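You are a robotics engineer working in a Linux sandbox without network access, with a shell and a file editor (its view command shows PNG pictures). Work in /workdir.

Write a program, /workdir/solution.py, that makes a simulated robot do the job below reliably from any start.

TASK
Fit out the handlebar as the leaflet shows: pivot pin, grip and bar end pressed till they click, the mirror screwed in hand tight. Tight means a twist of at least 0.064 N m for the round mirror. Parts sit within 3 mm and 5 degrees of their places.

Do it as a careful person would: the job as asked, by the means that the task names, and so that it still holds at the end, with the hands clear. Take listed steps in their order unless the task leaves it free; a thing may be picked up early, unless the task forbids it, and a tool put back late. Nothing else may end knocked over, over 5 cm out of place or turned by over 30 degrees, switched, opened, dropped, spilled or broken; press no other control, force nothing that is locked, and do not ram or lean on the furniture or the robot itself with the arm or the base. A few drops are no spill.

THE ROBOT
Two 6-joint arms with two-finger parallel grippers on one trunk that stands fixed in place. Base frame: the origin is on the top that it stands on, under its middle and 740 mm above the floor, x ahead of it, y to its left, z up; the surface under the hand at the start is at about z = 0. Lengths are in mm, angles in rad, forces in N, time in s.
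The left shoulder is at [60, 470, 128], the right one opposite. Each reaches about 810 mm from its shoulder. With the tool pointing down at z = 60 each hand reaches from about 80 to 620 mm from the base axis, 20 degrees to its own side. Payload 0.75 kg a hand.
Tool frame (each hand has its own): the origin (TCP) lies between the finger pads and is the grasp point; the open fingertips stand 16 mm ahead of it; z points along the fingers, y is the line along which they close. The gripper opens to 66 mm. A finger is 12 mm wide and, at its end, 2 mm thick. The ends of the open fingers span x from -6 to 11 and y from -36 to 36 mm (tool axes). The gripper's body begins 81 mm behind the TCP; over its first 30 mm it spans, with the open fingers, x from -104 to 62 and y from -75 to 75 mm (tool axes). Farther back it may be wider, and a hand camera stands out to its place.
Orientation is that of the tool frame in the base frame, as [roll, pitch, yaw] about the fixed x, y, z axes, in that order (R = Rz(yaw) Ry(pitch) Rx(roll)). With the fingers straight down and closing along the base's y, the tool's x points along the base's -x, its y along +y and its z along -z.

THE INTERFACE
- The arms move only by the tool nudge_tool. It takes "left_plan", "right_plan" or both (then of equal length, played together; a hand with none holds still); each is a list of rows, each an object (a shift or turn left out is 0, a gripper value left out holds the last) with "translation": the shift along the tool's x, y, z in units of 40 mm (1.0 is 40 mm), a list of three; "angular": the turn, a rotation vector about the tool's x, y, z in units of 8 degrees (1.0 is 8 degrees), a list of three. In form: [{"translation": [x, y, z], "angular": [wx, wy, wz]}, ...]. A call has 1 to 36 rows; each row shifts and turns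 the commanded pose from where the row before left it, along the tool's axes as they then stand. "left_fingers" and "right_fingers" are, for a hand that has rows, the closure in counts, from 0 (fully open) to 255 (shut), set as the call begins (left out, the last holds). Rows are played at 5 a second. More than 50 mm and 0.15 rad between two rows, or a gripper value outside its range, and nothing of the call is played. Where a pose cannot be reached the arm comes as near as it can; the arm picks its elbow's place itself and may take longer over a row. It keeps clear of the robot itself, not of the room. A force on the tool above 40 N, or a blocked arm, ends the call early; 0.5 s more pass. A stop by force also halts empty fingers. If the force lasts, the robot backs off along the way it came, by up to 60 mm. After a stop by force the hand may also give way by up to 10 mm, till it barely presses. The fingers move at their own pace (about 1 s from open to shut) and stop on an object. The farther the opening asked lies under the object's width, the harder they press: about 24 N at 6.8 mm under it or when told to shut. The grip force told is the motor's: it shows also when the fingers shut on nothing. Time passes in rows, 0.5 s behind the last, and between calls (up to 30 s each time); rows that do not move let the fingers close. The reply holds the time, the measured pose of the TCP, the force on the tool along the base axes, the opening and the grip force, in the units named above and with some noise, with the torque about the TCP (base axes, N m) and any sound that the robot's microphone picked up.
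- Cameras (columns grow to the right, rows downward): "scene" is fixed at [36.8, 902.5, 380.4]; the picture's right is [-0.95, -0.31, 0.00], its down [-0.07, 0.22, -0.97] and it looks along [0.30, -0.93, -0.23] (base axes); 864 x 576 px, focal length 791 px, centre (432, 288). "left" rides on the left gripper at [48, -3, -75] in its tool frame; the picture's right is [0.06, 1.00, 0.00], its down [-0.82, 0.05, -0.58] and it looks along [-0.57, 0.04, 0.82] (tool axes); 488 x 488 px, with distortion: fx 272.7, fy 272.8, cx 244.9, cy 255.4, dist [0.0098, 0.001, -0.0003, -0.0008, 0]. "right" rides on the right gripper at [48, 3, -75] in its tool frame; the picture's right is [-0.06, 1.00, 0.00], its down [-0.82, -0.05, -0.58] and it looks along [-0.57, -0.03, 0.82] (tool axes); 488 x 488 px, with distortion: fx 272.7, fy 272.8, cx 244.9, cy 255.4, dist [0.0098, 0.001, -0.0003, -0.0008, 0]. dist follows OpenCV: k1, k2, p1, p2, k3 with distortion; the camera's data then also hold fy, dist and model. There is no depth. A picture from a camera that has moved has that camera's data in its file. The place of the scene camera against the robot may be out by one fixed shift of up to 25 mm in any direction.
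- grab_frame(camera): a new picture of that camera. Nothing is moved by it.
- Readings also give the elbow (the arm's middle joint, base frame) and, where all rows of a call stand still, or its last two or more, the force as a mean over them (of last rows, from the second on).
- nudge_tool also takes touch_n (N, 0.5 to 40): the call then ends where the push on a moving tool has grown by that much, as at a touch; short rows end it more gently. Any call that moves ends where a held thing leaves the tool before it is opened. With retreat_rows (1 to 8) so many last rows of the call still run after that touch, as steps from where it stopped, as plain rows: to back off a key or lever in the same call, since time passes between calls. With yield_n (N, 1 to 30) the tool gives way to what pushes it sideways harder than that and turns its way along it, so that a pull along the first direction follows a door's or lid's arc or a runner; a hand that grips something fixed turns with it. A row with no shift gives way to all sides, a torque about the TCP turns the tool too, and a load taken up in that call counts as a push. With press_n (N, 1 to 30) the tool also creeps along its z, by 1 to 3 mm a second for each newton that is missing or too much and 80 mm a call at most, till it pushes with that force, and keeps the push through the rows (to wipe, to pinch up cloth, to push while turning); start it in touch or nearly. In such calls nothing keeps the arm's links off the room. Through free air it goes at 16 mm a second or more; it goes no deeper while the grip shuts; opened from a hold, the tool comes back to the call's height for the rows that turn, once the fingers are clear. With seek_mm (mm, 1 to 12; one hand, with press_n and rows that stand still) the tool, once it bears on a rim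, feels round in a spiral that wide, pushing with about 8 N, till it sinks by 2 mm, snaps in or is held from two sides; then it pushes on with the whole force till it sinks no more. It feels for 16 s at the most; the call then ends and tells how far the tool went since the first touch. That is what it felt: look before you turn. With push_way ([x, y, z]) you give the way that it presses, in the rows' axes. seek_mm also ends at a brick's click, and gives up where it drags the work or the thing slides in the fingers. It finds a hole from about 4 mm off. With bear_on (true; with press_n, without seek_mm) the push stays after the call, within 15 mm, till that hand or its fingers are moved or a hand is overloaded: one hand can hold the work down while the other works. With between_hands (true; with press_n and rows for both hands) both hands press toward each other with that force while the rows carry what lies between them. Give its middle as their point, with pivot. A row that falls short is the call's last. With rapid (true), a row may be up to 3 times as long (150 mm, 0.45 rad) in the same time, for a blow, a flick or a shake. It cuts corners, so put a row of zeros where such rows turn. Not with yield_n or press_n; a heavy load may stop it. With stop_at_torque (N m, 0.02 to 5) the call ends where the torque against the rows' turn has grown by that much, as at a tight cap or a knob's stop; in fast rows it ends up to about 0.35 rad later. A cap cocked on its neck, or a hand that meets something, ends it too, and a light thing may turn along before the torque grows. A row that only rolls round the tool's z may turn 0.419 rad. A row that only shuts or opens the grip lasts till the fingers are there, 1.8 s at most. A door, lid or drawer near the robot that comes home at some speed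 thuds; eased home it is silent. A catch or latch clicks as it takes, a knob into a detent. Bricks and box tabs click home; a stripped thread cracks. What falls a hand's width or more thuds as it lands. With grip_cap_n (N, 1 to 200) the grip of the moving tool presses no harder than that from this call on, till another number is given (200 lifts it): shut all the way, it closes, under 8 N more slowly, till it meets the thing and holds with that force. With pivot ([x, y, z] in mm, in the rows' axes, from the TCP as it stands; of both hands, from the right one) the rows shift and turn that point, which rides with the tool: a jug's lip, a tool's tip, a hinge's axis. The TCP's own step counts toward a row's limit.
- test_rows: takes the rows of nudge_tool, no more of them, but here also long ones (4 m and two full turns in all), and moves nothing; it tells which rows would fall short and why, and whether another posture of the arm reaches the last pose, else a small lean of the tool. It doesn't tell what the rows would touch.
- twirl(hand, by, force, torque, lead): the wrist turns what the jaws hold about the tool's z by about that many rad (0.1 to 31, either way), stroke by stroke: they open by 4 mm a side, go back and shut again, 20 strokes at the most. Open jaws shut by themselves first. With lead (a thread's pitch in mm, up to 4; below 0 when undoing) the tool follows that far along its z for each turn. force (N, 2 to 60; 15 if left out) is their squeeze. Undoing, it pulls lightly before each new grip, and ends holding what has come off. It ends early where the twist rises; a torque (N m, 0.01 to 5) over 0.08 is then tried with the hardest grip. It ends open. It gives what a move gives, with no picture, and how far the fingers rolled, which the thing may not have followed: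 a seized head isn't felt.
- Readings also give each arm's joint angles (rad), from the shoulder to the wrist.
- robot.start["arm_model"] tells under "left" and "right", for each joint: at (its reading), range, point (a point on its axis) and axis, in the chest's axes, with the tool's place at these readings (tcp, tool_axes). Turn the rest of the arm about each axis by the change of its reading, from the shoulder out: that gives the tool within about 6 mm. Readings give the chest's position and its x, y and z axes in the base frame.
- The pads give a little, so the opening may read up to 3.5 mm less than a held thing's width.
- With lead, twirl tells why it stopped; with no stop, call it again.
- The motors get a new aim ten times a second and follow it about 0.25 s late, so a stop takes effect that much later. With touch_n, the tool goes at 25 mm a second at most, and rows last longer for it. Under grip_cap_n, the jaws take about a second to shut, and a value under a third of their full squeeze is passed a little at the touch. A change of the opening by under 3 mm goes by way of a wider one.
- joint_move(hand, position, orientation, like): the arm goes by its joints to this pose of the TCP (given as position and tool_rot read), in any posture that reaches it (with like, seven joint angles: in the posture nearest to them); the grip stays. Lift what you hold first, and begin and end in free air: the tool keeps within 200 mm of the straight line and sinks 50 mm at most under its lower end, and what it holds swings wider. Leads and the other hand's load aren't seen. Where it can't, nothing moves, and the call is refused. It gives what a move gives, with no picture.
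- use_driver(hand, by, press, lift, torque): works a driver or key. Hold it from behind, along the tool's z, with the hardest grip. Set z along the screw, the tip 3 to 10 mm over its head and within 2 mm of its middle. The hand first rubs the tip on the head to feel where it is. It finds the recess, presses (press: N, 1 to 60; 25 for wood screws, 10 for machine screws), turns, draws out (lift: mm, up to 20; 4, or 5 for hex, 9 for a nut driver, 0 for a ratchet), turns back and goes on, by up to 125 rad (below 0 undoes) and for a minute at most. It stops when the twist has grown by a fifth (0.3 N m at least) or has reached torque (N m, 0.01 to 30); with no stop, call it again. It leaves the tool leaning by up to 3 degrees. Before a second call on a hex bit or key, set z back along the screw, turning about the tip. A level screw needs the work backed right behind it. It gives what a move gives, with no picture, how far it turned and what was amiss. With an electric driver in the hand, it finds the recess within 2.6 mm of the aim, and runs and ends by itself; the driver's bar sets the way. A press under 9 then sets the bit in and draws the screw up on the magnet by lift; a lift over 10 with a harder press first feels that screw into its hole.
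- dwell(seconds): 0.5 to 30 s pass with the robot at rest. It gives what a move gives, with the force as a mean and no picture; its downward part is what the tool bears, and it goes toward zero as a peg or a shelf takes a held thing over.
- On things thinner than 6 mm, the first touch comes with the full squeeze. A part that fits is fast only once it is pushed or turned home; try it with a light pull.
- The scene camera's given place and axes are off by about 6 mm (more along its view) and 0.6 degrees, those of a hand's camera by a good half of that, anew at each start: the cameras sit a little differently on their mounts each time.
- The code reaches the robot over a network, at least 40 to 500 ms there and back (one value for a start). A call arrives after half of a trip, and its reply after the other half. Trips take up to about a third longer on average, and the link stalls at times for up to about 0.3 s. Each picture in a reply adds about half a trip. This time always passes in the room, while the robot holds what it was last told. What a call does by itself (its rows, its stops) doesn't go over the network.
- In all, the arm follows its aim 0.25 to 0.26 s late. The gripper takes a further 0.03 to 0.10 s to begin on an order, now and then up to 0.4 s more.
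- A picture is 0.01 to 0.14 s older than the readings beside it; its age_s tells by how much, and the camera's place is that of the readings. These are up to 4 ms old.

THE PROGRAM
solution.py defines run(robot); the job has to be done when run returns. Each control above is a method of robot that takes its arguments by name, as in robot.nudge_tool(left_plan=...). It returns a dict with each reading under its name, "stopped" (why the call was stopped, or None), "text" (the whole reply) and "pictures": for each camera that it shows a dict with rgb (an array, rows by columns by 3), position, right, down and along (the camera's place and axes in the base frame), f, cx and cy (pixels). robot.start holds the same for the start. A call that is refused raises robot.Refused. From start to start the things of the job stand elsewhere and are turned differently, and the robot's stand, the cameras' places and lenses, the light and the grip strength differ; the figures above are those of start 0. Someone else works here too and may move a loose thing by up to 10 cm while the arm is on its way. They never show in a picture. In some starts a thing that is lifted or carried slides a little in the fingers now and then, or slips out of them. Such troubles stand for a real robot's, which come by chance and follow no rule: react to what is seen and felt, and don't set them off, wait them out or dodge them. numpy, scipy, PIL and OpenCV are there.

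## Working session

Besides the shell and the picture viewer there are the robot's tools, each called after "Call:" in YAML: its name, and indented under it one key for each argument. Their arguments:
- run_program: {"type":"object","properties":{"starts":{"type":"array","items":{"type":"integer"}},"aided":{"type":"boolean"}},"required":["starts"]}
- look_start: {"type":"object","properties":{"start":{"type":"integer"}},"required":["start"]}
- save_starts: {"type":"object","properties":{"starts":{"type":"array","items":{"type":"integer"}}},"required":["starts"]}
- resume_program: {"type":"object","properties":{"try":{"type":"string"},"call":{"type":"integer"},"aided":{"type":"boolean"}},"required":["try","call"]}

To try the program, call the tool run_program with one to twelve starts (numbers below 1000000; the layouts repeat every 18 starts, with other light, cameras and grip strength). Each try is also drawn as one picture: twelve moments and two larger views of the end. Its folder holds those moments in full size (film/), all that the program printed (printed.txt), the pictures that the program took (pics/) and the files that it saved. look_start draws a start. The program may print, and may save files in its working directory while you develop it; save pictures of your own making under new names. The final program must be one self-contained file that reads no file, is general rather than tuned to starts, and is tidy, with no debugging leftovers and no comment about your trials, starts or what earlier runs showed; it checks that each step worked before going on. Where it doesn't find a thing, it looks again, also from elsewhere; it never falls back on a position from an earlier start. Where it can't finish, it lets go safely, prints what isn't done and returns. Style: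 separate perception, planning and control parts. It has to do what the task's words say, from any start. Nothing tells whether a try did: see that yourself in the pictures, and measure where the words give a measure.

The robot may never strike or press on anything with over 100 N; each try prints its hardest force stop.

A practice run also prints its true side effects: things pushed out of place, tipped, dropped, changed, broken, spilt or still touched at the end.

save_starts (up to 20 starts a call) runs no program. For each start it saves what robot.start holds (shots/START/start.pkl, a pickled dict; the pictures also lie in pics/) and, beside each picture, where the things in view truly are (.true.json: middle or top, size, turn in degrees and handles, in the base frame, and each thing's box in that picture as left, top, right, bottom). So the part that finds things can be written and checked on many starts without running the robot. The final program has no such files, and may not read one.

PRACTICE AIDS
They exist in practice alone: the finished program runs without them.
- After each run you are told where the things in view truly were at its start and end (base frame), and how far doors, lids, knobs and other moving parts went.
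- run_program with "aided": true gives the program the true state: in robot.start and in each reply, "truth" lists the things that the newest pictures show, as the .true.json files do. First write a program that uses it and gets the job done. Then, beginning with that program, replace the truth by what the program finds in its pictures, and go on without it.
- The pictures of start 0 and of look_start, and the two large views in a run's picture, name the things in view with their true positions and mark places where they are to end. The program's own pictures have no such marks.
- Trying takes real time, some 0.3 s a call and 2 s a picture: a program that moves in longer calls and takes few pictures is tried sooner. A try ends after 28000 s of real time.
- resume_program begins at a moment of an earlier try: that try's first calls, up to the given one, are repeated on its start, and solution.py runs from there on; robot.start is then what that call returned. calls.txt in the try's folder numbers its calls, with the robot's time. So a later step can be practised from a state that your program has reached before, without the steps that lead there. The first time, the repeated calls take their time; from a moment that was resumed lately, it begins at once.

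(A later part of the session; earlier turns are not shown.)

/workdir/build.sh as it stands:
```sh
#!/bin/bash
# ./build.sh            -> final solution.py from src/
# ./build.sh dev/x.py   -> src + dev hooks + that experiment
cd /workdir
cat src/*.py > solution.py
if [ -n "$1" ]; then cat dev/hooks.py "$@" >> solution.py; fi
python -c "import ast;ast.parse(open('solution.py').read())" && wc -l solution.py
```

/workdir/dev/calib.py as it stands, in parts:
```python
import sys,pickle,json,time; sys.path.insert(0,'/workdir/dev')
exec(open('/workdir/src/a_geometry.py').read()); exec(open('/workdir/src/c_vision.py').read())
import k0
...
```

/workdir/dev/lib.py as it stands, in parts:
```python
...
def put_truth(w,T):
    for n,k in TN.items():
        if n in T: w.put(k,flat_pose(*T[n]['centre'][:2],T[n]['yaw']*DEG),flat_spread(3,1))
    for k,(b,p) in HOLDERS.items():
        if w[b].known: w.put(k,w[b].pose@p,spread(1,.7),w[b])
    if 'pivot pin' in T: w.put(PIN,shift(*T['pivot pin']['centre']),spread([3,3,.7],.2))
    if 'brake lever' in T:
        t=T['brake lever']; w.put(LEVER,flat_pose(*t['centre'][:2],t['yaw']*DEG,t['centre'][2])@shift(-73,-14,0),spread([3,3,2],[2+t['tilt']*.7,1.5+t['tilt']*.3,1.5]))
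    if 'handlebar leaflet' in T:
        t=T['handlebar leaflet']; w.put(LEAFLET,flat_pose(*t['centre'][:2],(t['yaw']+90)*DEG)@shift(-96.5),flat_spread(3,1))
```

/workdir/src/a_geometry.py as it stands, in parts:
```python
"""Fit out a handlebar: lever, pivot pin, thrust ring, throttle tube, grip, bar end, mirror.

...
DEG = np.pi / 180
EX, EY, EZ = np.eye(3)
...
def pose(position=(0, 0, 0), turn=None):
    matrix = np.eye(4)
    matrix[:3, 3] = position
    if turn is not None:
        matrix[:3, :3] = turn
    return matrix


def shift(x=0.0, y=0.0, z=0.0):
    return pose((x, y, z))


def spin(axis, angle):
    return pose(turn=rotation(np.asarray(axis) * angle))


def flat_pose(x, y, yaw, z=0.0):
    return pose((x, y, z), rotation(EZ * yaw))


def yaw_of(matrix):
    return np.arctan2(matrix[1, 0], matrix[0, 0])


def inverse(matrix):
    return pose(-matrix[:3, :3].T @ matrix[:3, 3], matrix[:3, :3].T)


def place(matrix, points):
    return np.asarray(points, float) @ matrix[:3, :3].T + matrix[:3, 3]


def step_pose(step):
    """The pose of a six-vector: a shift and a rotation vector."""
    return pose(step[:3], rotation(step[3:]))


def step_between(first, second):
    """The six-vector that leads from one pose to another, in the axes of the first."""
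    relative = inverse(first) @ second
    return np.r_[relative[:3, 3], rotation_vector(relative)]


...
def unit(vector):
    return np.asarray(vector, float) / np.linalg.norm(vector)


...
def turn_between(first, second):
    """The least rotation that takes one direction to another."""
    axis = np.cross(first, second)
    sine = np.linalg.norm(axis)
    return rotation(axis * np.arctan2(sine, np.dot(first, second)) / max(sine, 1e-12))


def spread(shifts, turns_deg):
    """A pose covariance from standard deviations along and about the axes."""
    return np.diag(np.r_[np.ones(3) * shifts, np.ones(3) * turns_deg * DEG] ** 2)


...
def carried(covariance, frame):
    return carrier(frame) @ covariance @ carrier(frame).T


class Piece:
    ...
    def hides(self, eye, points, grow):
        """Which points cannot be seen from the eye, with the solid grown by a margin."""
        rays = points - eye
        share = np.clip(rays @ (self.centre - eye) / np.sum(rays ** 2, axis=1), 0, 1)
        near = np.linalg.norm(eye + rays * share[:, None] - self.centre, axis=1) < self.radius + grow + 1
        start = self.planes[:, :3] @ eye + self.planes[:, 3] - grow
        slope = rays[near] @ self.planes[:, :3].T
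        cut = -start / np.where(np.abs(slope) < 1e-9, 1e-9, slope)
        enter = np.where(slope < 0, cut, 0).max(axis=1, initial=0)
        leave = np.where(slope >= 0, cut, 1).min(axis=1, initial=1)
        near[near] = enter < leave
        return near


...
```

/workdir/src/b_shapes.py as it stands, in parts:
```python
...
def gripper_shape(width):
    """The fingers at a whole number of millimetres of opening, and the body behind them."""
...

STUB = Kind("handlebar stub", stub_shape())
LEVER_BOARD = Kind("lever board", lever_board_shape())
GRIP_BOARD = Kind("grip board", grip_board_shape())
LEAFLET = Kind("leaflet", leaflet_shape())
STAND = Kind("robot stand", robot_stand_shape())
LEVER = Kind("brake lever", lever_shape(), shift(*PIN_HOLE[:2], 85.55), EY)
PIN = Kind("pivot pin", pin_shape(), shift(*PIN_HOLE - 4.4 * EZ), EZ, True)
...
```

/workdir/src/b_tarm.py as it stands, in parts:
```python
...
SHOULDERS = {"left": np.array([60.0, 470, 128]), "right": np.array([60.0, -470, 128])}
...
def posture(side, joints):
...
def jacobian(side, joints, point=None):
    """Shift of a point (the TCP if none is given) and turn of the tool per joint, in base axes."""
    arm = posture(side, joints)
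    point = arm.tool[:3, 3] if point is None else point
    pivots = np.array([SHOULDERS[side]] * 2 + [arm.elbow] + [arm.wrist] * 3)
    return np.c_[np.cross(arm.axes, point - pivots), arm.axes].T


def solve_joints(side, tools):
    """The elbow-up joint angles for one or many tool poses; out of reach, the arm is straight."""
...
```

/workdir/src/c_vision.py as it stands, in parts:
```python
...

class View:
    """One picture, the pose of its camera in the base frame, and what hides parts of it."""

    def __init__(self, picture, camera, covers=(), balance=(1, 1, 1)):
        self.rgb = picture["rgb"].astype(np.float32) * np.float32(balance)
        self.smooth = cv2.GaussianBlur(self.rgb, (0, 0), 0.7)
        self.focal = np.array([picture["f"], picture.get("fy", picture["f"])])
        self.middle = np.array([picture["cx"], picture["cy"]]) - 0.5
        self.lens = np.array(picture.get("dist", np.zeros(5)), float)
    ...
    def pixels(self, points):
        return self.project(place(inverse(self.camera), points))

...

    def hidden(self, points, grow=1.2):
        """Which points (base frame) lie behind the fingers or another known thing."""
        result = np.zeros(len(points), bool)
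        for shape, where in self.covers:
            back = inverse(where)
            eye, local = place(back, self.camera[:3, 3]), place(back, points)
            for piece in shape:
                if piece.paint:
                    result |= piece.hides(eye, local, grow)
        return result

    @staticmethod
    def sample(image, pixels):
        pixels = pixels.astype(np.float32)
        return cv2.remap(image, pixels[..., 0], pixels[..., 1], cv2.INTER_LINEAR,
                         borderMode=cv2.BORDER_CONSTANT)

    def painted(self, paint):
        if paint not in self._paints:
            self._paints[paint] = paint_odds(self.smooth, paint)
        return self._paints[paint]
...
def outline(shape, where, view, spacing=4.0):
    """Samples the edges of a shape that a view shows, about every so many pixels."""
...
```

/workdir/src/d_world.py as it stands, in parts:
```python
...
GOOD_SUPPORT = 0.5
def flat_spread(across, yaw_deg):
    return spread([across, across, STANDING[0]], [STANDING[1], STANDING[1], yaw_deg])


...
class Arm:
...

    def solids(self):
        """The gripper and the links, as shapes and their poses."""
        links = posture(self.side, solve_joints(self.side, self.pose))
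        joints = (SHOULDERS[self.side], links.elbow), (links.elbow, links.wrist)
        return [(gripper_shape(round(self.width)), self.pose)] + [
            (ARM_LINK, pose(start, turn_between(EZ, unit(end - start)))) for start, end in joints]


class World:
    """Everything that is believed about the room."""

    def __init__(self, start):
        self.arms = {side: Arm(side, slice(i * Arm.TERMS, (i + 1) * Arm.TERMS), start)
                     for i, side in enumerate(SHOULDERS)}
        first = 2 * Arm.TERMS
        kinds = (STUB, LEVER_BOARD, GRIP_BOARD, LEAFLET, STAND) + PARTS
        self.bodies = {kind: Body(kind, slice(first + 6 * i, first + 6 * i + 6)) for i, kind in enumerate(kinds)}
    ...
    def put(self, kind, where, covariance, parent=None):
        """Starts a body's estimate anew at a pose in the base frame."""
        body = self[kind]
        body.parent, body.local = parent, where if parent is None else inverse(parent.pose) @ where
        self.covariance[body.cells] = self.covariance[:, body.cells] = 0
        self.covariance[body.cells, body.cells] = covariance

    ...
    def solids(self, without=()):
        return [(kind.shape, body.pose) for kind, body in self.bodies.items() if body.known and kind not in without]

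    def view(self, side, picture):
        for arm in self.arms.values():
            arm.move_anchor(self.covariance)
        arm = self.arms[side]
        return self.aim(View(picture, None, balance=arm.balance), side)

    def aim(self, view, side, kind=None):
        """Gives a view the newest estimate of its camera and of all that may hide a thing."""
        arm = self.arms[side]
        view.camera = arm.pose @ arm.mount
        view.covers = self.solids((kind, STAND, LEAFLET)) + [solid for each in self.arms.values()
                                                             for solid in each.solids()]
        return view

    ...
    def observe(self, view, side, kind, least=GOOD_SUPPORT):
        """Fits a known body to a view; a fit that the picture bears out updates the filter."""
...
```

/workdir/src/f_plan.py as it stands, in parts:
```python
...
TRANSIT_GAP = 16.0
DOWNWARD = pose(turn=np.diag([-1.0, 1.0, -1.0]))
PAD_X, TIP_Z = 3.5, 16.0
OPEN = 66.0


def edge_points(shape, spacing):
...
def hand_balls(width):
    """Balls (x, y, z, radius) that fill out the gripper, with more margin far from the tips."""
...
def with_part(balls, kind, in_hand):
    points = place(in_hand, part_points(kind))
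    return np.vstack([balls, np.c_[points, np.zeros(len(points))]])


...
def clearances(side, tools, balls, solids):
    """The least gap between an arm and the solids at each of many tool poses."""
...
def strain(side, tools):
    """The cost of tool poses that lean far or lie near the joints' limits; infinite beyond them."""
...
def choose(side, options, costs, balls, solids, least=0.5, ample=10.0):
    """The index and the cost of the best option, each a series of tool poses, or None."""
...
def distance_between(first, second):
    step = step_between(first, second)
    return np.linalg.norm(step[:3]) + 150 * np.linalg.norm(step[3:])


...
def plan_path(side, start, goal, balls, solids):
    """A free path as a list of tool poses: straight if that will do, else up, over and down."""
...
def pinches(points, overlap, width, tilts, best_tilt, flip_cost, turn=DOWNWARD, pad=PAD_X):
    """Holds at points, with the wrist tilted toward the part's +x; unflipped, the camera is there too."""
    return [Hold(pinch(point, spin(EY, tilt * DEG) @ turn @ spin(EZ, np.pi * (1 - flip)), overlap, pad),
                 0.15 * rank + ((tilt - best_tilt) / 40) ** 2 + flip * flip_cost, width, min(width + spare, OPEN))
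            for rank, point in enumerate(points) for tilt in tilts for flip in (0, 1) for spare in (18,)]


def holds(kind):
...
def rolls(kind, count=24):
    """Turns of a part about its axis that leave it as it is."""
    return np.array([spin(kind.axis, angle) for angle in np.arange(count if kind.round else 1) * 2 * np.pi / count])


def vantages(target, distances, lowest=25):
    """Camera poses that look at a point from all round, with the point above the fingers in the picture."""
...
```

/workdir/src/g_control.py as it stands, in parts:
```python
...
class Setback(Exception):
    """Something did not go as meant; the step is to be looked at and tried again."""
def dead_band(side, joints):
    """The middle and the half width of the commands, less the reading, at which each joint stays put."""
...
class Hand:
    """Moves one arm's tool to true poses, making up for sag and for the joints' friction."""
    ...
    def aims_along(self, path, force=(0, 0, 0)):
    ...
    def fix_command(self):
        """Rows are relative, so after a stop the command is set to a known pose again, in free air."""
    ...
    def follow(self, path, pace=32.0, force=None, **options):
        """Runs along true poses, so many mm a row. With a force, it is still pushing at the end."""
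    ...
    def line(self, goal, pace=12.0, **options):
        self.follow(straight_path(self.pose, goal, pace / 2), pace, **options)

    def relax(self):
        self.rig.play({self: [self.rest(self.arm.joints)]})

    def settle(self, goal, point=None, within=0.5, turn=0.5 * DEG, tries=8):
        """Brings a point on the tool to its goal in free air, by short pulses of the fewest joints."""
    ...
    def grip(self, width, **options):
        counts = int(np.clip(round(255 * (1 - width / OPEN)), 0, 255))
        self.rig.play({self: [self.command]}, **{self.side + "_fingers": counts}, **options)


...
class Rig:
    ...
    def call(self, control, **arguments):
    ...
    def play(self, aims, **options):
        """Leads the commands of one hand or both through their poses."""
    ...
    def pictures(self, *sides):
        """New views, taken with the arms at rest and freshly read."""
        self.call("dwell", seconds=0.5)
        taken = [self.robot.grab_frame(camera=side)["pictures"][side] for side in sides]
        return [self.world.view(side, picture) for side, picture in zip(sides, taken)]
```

```bash
cd /workdir; cat >> src/f_plan.py <<'EOF'
def plan_vantage(arm, points, distances, solids, covers, height=55, unlike=()):
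    """A tool pose from which the camera sees the points, from about that height and from a new side."""
    target = points.mean(axis=0)
    cameras = vantages(target, distances, min(height, 25))
    tools = cameras @ inverse(arm.mount)
    reached = np.isfinite(strain(arm.side, tools))
    eyes, tools = cameras[reached, :3, 3], tools[reached]
    ranges = np.linalg.norm(eyes - target, axis=1)
    ways = (eyes - target) / ranges[:, None]
    costs = ((np.arcsin(ways[:, 2]) / DEG - height) / 30) ** 2 + (ranges / distances[0] - 1) * 1.5
    costs += 0.15 * np.abs(solve_joints(arm.side, tools) - arm.joints) @ (1, 1, 1, 0.5, 0.5, 0.5)
    costs += sum(3 * (ways @ unit(eye - target)) ** 4 for eye in unlike)
    places, index = np.unique(eyes.round(1), axis=0, return_inverse=True)
    costs += 5 * np.array([hidden_from(eye, points, covers).mean() for eye in places])[index.ravel()]
    best = choose(arm.side, tools[:, None], costs, hand_balls(OPEN), solids, TRANSIT_GAP, 30)
    return best and tools[best[0]]


def plan_mating(side, kind, seat, in_hand, distances, width, solids):
    """The roll of a held part that lets it go to its seat from those distances, and the cost."""
    ends = seat @ rolls(kind)
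    options = np.stack([ends @ shift(*kind.axis * distance) @ inverse(in_hand) for distance in distances], axis=1)
    best = choose(side, options, np.zeros(len(ends)), hand_balls(round(width)), solids, least=-0.5, ample=4)
    return best and (ends[best[0]], best[1])


def plan_pick(side, kind, where, seat, distances, solids, seat_solids):
    """The best hold with which a part can be both taken and fitted, and the part's pose rolled to suit."""
    best = (np.inf, None)
    for hold in sorted(holds(kind), key=lambda hold: hold.cost):
        if hold.cost >= best[0]:
            break
        poses = where @ rolls(kind, 36)
        options = np.stack([poses @ hold.tool @ shift(z=-back) for back in (0, 12, HOVER)], axis=1)
        taken = choose(side, options, np.zeros(len(poses)), hand_balls(round(hold.opening)), solids, 0.3, 3)
        if taken and hold.cost + taken[1] < best[0]:
            fitted = plan_mating(side, kind, seat, inverse(hold.tool), distances, hold.width + 8, seat_solids)
            if fitted and hold.cost + taken[1] + fitted[1] < best[0]:
                best = hold.cost + taken[1] + fitted[1], (hold, poses[taken[0]])
    return best[1]


def tool_for(kind, target, in_hand, near):
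    """The tool pose that puts a held part on a target; a round one is rolled to keep the tool as it is."""
    if kind.round:
        now = (near @ in_hand)[:3, :3]
        target = pose(target[:3, 3], turn_between(now @ kind.axis, target[:3, :3] @ kind.axis) @ now)
    return target @ inverse(in_hand)


def stub_holds(end):
    """Holds on the stub's post or on its bar, for sliding it over the mat."""
    if end == "post":
        return pinches([(-121, 0, 84)], 4, 39.4, (-40, -25, -10, 5), -15, 0)
    return [hold for roll in (0, -20, 20, -40, 40) for hold in pinches(
        [(55, 0, BAR_Z)], 9, 22, (-5, 10, 25, 40), 15, 0, spin(EX, roll * DEG) @ DOWNWARD)]


def plan_two_holds(path, solids):
    """For each hand a hold with which the two can slide the stub along a path, or None."""
    path = np.array(path)[np.linspace(0, len(path) - 1, 5).round().astype(int)]
    best = (np.inf, None)
    for sides in itertools.permutations(SHOULDERS):
        chosen, total, others = {}, 0, []
        for side, end in zip(sides, ("post", "bar")):
            options = stub_holds(end)
            tools = np.array([[path[0] @ hold.tool @ shift(z=-HOVER), *(path @ hold.tool)] for hold in options])
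            costs = np.array([hold.cost for hold in options])
            for step, other in enumerate(others):
                costs[clearances(side, tools[:, step], hand_balls(OPEN), other) < 6] = np.inf
            costs[clearances(side, tools[:, 1], hand_balls(OPEN), [(STUB.shape, path[0])]) < 2] = np.inf
            found = choose(side, tools, costs, hand_balls(OPEN), solids, 8, 25)
            if not found:
                break
            chosen[side], total = options[found[0]], total + found[1]
            others = [arm_solids(side, tool, OPEN) for tool in tools[found[0]]]
        else:
            best = min(best, (total, chosen), key=lambda option: option[0])
    return best[1]


EOF
python - <<'EOF'
s=open('/workdir/src/f_plan.py').read()
s=s.replace("OPEN = 66.0\n","OPEN = 66\nHOVER = 45.0\n")
open('/workdir/src/f_plan.py','w').write(s)
s=open('/workdir/src/c_vision.py').read()
a=s.index('    def hidden(self, points, grow=1.2):'); b=s.index('    @staticmethod\n    def sample')
s=s[:a]+'''    def hidden(self, points):
        return hidden_from(self.camera[:3, 3], points, self.covers)

'''+s[b:]
s=s.replace('''class View:''','''def hidden_from(eye, points, covers, grow=1.2):
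    """Which points lie behind one of the covering solids."""
    result = np.zeros(len(points), bool)
    for shape, where in covers:
        back = inverse(where)
        local_eye, local = place(back, eye), place(back, points)
        for piece in shape:
            if piece.paint:
                result |= piece.hides(local_eye, local, grow)
    return result


class View:''')
open('/workdir/src/c_vision.py','w').write(s)
s=open('/workdir/src/a_geometry.py').read()
s=s.replace('''        start = self.planes[:, :3] @ eye''','''        if not near.any():
            return near
        start = self.planes[:, :3] @ eye''')
open('/workdir/src/a_geometry.py','w').write(s)
s=open('/workdir/src/d_world.py').read()
a=s.index('    def solids(self):\n        """The gripper'); b=s.index('class World:')
s=s[:a]+'''    def solids(self):
        return arm_solids(self.side, self.pose, self.width)


'''+s[b:]
open('/workdir/src/d_world.py','w').write(s)
open('/workdir/src/b_tarm.py','a').write('''def arm_solids(side, tool, width):
    """The gripper and the links of an arm, as shapes and their poses."""
    links = posture(side, solve_joints(side, tool))
    joints = (SHOULDERS[side], links.elbow), (links.elbow, links.wrist)
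    return [(gripper_shape(round(width)), tool)] + [
        (ARM_LINK, pose(start, turn_between(EZ, unit(end - start)))) for start, end in joints]


''')
EOF
cat > src/h_skills.py <<'EOF'
# ======================================================================================
# Skills: looking, moving, taking and sliding
# ======================================================================================

FIXTURES = (STUB, LEVER_BOARD, GRIP_BOARD)
OTHER = {"left": "right", "right": "left"}
# How far from its seat each part first meets the stub, and where on the part that happens.
MOUTHS = {LEVER: (21.7, (2.5, -9.8, 0)), PIN: (20.9, (0, 0, -16.5)), RING: (126.3, (-2.5, 0, 0)),
          TUBE: (121.3, (-59.5, 0, 0)), GRIP: (114.0, (-59, 0, 0)), PLUG: (29.7, (-28, 0, 0)),
          MIRROR: (10.0, (0, 0, 0))}
STAGING = 22.0


def parking(side):
    sign = np.sign(SHOULDERS[side][1])
    return flat_pose(250, 370 * sign, -0.5 * sign, 270) @ DOWNWARD


class Skills:
    def __init__(self, robot):
        self.rig = Rig(robot)
        self.world, self.hands = self.rig.world, self.rig.hands

    # ---- looking ---------------------------------------------------------------------

    def look(self, sides, *kinds):
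        """Takes pictures and refits the fixtures and these things; gives the best support of each."""
        views = dict(zip(sides, self.rig.pictures(*sides)))
        supports = {}
        for kind in FIXTURES + kinds:
            fits = [self.world.observe(view, side, kind) for side, view in views.items() if self.world[kind].known]
            supports[kind] = max((fit.support for fit in fits), default=0)
        return supports

    def go_to_see(self, side, points, distances, without=(), **options):
        """Takes a hand's camera to where it sees the points; False if there is no such place."""
        covers = self.world.solids(without) + self.world.arms[OTHER[side]].solids()
        goal = plan_vantage(self.world.arms[side], points, distances, self.obstacles(side), covers, **options)
        if goal is not None:
            self.travel(side, goal)
        return goal is not None

    def eye(self, side):
        arm = self.world.arms[side]
        return place(arm.pose, arm.mount[:3, 3])

    # ---- moving ----------------------------------------------------------------------

    def held(self, side):
        return [kind for kind in PARTS if self.world[kind].parent is self.world.arms[side]]

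    def obstacles(self, side, *without):
        return self.world.solids((*without, *self.held(side))) + self.world.arms[OTHER[side]].solids()

    def travel(self, side, goal, *without):
        hand = self.hands[side]
        balls = hand_balls(round(hand.arm.width))
        for kind in self.held(side):
            balls = with_part(balls, kind, self.world[kind].local)
        path = plan_path(side, hand.pose, goal, balls, self.obstacles(side, *without))
        if path is None:
            raise Setback(f"no free way for the {side} hand")
        hand.fix_command()
        hand.follow(path)

    def park(self, side):
        if distance_between(self.hands[side].pose, parking(side)) > 30:
            self.travel(side, parking(side))

    # ---- taking and letting go -------------------------------------------------------

    def seat(self, kind):
        return self.world[STUB].pose @ kind.seat

    def way_in(self, kind):
        return 0, MOUTHS[kind][0], MOUTHS[kind][0] + STAGING

    def seat_obstacles(self, kind):
        return [(part.shape, self.world[part].pose) for part in (STUB, LEVER_BOARD, GRIP_BOARD, LEAFLET, STAND, *PARTS)
                if part is not kind and self.world[part].known]

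    def take(self, side, kind):
        hand, body = self.hands[side], self.world[kind]
        plan = plan_pick(side, kind, body.pose, self.seat(kind), self.way_in(kind),
                         self.obstacles(side, kind), self.seat_obstacles(kind))
        if plan is None:
            raise Setback(f"no way to take the {kind.name}")
        hold, rolled = plan
        roll = inverse(body.pose) @ rolled
        self.travel(side, rolled @ hold.tool @ shift(z=-HOVER))
        if self.look([side], kind)[kind] < GOOD_SUPPORT:
            raise Setback(f"the {kind.name} is not where it was")
        hand.grip(hold.opening)
        goal = body.pose @ roll @ hold.tool
        hand.line(goal @ shift(z=-14))
        hand.settle(goal @ shift(z=-14), within=1.2, turn=DEG, tries=3)
        hand.line(goal, pace=6)
        hand.settle(goal, within=0.8, turn=DEG, tries=4)
        hand.grip(0)
        if abs(hand.arm.width - hold.width + 1.5) > 3.5:
            raise Setback(f"the fingers missed the {kind.name}")
        pads = shift(PAD_X, 0, 10)
        slip = step_between(goal @ pads, hand.pose @ pads) * (1, 0, 1, kind is LEVER, 1, 0)
        in_hand = inverse(hold.tool @ pads @ step_pose(slip) @ inverse(pads))
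        self.world.put(kind, hand.pose @ in_hand, carried(spread([1.2, 0.4, 1.2], [2, 2, 1]), inverse(pads) @ in_hand),
                       hand.arm)
        hand.line(shift(z=35) @ hand.pose, pace=8)

    # ---- sliding the stub ------------------------------------------------------------

    def slide_stub(self, path, chosen):
        """Slides the stub along a path of poses with both hands."""
        stub = self.world[STUB]
        for side, hold in chosen.items():
            self.travel(side, stub.pose @ hold.tool @ shift(z=-HOVER))
        self.look(list(chosen))
        for side, hold in chosen.items():
            self.hands[side].line(stub.pose @ hold.tool)
            self.hands[side].settle(stub.pose @ hold.tool, within=1.5, turn=1.5 * DEG, tries=2)
        for side, hold in chosen.items():
            self.hands[side].grip(0)
        aims = {}
        for side, hold in chosen.items():
            hand, tools = self.hands[side], np.array(path) @ hold.tool
            ways = np.gradient(tools[:, :3, 3], axis=0)
            aims[hand] = [hand.aims_along([tool], 0 * unit(way))[0] for tool, way in zip(tools, ways)]
        self.rig.play(aims)


EOF
cat > dev/hooks.py <<'EOF'
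# ---------------- development hooks (never part of the final program) ----------------
import os, pickle, time as _time, io
np.set_printoptions(suppress=True, linewidth=200, precision=2)
_LOG = open('log.txt', 'w'); _N = [0]; _T0 = _time.time(); _TRUTH = {}
def log(*a):
    print('[%d %ds]' % (_N[0], _time.time() - _T0), *a, file=_LOG, flush=True)
def say(*a):
    print('[%d]' % _N[0], *a); log(*a)
class _Robot:
    def __init__(s, robot): s._r = robot; s.start = robot.start; s.Refused = robot.Refused; _note(robot.start)
    def __getattr__(s, name):
        def f(**kw):
            r = getattr(s._r, name)(**kw); _N[0] += 1; _note(r)
            extra = [l for l in r['text'].splitlines() if l.split(':')[0] not in r and l.strip()] if name != 'grab_frame' else []
            if r.get('stopped') or extra or 'sound' in r: log('REPLY', name, r.get('stopped'), r.get('sound'), extra)
            return r
        return f
def _note(r):
    for t in r.get('truth') or []: _TRUTH[t['name']] = t
_NAMES = {'handlebar stub': STUB, 'lever board': LEVER_BOARD, 'grip board': GRIP_BOARD}
def put_truth(w):
    T = _TRUTH
    for n, k in _NAMES.items():
        if n in T: w.put(k, flat_pose(*T[n]['centre'][:2], T[n]['yaw'] * DEG), flat_spread(1, .5))
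    for k, (b, p) in HOLDERS.items():
        if w[b].known: w.put(k, w[b].pose @ p, spread(1, .7), w[b])
    if 'pivot pin' in T: w.put(PIN, shift(*T['pivot pin']['centre']), spread([2, 2, .7], .2))
    if 'brake lever' in T:
        t = T['brake lever']; w.put(LEVER, flat_pose(*t['centre'][:2], t['yaw'] * DEG, t['centre'][2]) @ shift(-73, -14, 0), spread([3, 3, 2], [2 + t['tilt'] * .7, 1.5 + t['tilt'] * .3, 1.5]))
    if 'handlebar leaflet' in T:
        t = T['handlebar leaflet']; w.put(LEAFLET, flat_pose(*t['centre'][:2], (t['yaw'] + 90) * DEG) @ shift(-96.5), flat_spread(3, 1))
def truth_of(*words):
    return [(t['name'], t['centre'], t.get('yaw'), t.get('tilt')) for n, t in _TRUTH.items() if any(w in n for w in words)]
os.makedirs('ov', exist_ok=True)
_view, _observe = World.view, World.observe
def _my_view(self, side, picture):
    v = _view(self, side, picture); v.tag = '%03d_%s' % (_N[0], side[0]); v.picture = picture
    v.overlay = cv2.resize((255 * (np.clip(v.rgb[..., ::-1], 0, 255) / 255) ** .75).astype('uint8'), None, fx=2, fy=2, interpolation=cv2.INTER_CUBIC); v.k = 0
    cv2.imwrite('ov/%s.jpg' % v.tag, v.overlay); _dump(v, self, side)
    return v
def _dump(v, w, side):
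    pickle.dump(dict(side=side, picture={k: x for k, x in v.picture.items() if k != 'rgb'}, balance=w.arms[side].balance, mount=w.arms[side].mount,
                     arms={s: (a.pose, a.width, a.reading) for s, a in w.arms.items()}, bodies={k.name: b.pose for k, b in w.bodies.items() if b.known}), open('ov/%s.pkl' % v.tag, 'wb'))
def _my_observe(self, view, side, kind, *a, **kw):
    rel = lambda: inverse(self.arms[side].pose) @ self[kind].pose
    before = rel(); fit = _observe(self, view, side, kind, *a, **kw)
    if fit.count:
        d = step_between(before, rel()); log('  see', view.tag, kind.name, 'sup %.2f n %d' % (fit.support, fit.count), 'moved', d[:3].round(1), (d[3:] / DEG).round(1))
        e = outline(kind.shape, fit.pose, (self.aim(view, side, kind), view)[1], 3.0) if 0 else None
        self.aim(view, side, kind); e = outline(kind.shape, self[kind].pose, view, 3.0)
        colour = [(0, 255, 255), (255, 0, 255), (0, 255, 0), (0, 128, 255), (255, 255, 0)][view.k % 5] if fit.support >= GOOD_SUPPORT else (0, 0, 255); view.k += 1
        for u in (view.pixels(place(self[kind].pose, e.points)) + .5) * 2 - .5: cv2.circle(view.overlay, tuple(np.round(u * 16).astype(int)), 12, colour, -1, cv2.LINE_AA, 4)
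        cv2.imwrite('ov/%s.jpg' % view.tag, view.overlay); _dump(view, self, side)
    return fit
World.view, World.observe = _my_view, _my_observe
class _P(pickle.Pickler):
    def persistent_id(s, o):
        if isinstance(o, Kind): return ('kind', o.name)
        if isinstance(o, _Robot): return ('robot', 0)
        if isinstance(o, type) and globals().get(o.__name__) is o: return ('class', o.__name__)
def checkpoint(job, name):
    with open('ck_%s.pkl' % name, 'wb') as f: _P(f).dump((_N[0], job, {k: v for k, v in _TRUTH.items()}))
    say('checkpoint', name)
def restore(robot, run, name):
    class U(pickle.Unpickler):
        def persistent_load(s, p):
            if p[0] == 'kind': return next(k for k in globals().values() if isinstance(k, Kind) and k.name == p[1])
            return robot if p[0] == 'robot' else globals()[p[1]]
    _N[0], job, T = U(open('/workdir/runs/%s/ck_%s.pkl' % (run, name), 'rb')).load(); _TRUTH.update(T)
    for a in job.world.arms.values():
        was = a.reading; a.take(robot.start); log('restore diff', step_between(was, a.reading))
    return job
_settle = Hand.settle
def _my_settle(self, goal, point=None, *a, **kw):
    n = _N[0]; e0 = step_between(goal, self.pose); ok = _settle(self, goal, point, *a, **kw); e = step_between(goal, self.pose)
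    log('  settle', self.side, ok, _N[0] - n, 'from', e0[:3].round(1), (e0[3:] / DEG).round(1), 'to', e[:3].round(1), (e[3:] / DEG).round(1), 'trim', (self.trim * 1e3).round(1)); return ok
Hand.settle = _my_settle
EOF
cat > dev/x1.py <<'EOF'
def survey(job):
    for side, s in (('left', 1), ('right', -1)):
        job.travel(side, flat_pose(300, 280 * s, -0.6 * s, 280) @ spin(EY, 20 * DEG) @ DOWNWARD)
    job.look(['left', 'right'])
    for side, s in (('left', 1), ('right', -1)):
        job.travel(side, flat_pose(250, 130 * s, -1.1 * s, 250) @ spin(EY, 10 * DEG) @ DOWNWARD)
    job.look(['left', 'right'], LEVER, PIN)
def run(robot):
    job = Skills(_Robot(robot)); w = job.world; put_truth(w)
    survey(job); checkpoint(job, 'survey')
    goal = flat_pose(250, -15, -90 * DEG); start = w[STUB].pose
    a, b = np.r_[start[:2, 3], yaw_of(start)], np.array([250, -15, -80 * DEG])
    path = [flat_pose(*(a + (b - a) * t)) for t in np.linspace(0, 1, 16)]
    chosen = plan_two_holds(path, w.solids([STUB]))
    say({s: (h.tool[:3, 3], h.tool[:3, 2], h.tool[:3, 0]) for s, h in chosen.items()})
    try: job.slide_stub(path, chosen)
    except Setback as e: say(e)
    job.rig.call('dwell', seconds=1)
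    for side, hand in job.hands.items():
        goal = path[-1] @ chosen[side].tool; q = hand.arm.joints
        say(side, 'lag', hand.pose[:3, 3] - goal[:3, 3], 'F', hand.arm.force, 'w', hand.arm.width, 'e', 1e3 * (solve_joints(side, hand.command) - q - dead_band(side, q)[0]), 'tau', jacobian(side, q).T @ np.r_[hand.arm.force / 1000, hand.arm.torque] * 1)
    job.rig.robot.grab_frame(camera='left'); say(truth_of('stub'))
    for hand in job.hands.values(): hand.relax()
    for hand in job.hands.values(): hand.grip(OPEN)
    for hand in job.hands.values(): hand.line(hand.pose @ shift(z=-HOVER))
    w.put(STUB, path[-1], flat_spread(12, 5)); job.look(['left', 'right']); say(truth_of('stub'), w[STUB].pose[:2, 3], yaw_of(w[STUB].pose) / DEG)
    for side in job.hands: job.park(side)
    checkpoint(job, 'slid')
EOF
./build.sh dev/x1.py
```

```text
1634 solution.py
```

Call:
run_program:
  starts: [10]
  aided: true

```text
start 10: the program crashed; ended at 16 s after 8 calls; force stops 0; side effects: none; picture: runs/009_start10/film.png
truly, at the start (base frame, mm): handlebar stub middle [328.0, -48.0, 57.0], turned -90.0 degrees; brake lever middle [141.0, 172.0, 6.0], turned -70.0 degrees; blue thrust ring middle [181.0, -341.0, 30.0], turned -35.0 degrees; throttle tube middle [271.0, -372.0, 31.0], turned -53.0 degrees; pivot pin middle [453.0, 64.0, 17.0], turned 176.0 degrees; hand grip middle [351.0, -343.0, 35.0], turned 118.0 degrees; red bar end middle [215.0, -437.0, 29.0], turned 110.0 degrees; round mirror middle [387.0, 296.0, 95.0], turned -89.0 degrees; lever board middle [301.0, 294.0, 17.0], turned -89.0 degrees; grip board middle [290.0, -365.0, 12.0], turned -70.0 degrees; teal t-shirt middle [213.0, 732.0, 40.0], its own corners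 (two of the hem, then the upper outer ends) [[278.0, 752.0, 6.0], [266.0, 762.0, 6.0], [298.0, 727.0, 5.0], [249.0, 847.0, 44.0]], the middle of its top edge [165.0, 764.0, 80.0], 12% lying open; washing basket middle [343.0, 734.0, 43.0], turned -90.0 degrees; teal t-shirt middle [465.0, 742.0, 38.0], its own corners (two of the hem, then the upper outer ends) [[337.0, 791.0, 6.0], [407.0, 634.0, 6.0], [484.0, 661.0, 18.0], [428.0, 795.0, 5.0]], the middle of its top edge [508.0, 660.0, 8.0], 13% lying open
truly, at the end (base frame, mm): handlebar stub middle [328.0, -48.0, 57.0], turned -90.0 degrees; brake lever middle [141.0, 172.0, 6.0], turned -70.0 degrees; blue thrust ring middle [181.0, -341.0, 30.0], turned -35.0 degrees; throttle tube middle [271.0, -372.0, 31.0], turned -53.0 degrees; pivot pin middle [453.0, 64.0, 17.0], turned 176.0 degrees; hand grip middle [351.0, -343.0, 35.0], turned 118.0 degrees; red bar end middle [215.0, -437.0, 29.0], turned 110.0 degrees; round mirror middle [387.0, 296.0, 95.0], turned -89.0 degrees; grip board middle [290.0, -365.0, 12.0], turned -70.0 degrees; lever board middle [301.0, 294.0, 17.0], turned -89.0 degrees; handlebar leaflet middle [601.0, -67.0, 133.0], turned -91.0 degrees
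Traceback (most recent call last):
  File "solution.py", line 1616, in run
    survey(job); checkpoint(job, 'survey')
    ~~~~~~^^^^^
  File "solution.py", line 1612, in survey
    job.travel(side, flat_pose(250, 130 * s, -1.1 * s, 250) @ spin(EY, 10 * DEG) @ DOWNWARD)
    ~~~~~~~~~~^^^^^^^^^^^^^^^^^^^^^^^^^^^^^^^^^^^^^^^^^^^^^^^^^^^^^^^^^^^^^^^^^^^^^^^^^^^^^^
  File "solution.py", line 1462, in travel
    raise Setback(f"no free way for the {side} hand")
<run_path>.Setback: no free way for the right hand
```

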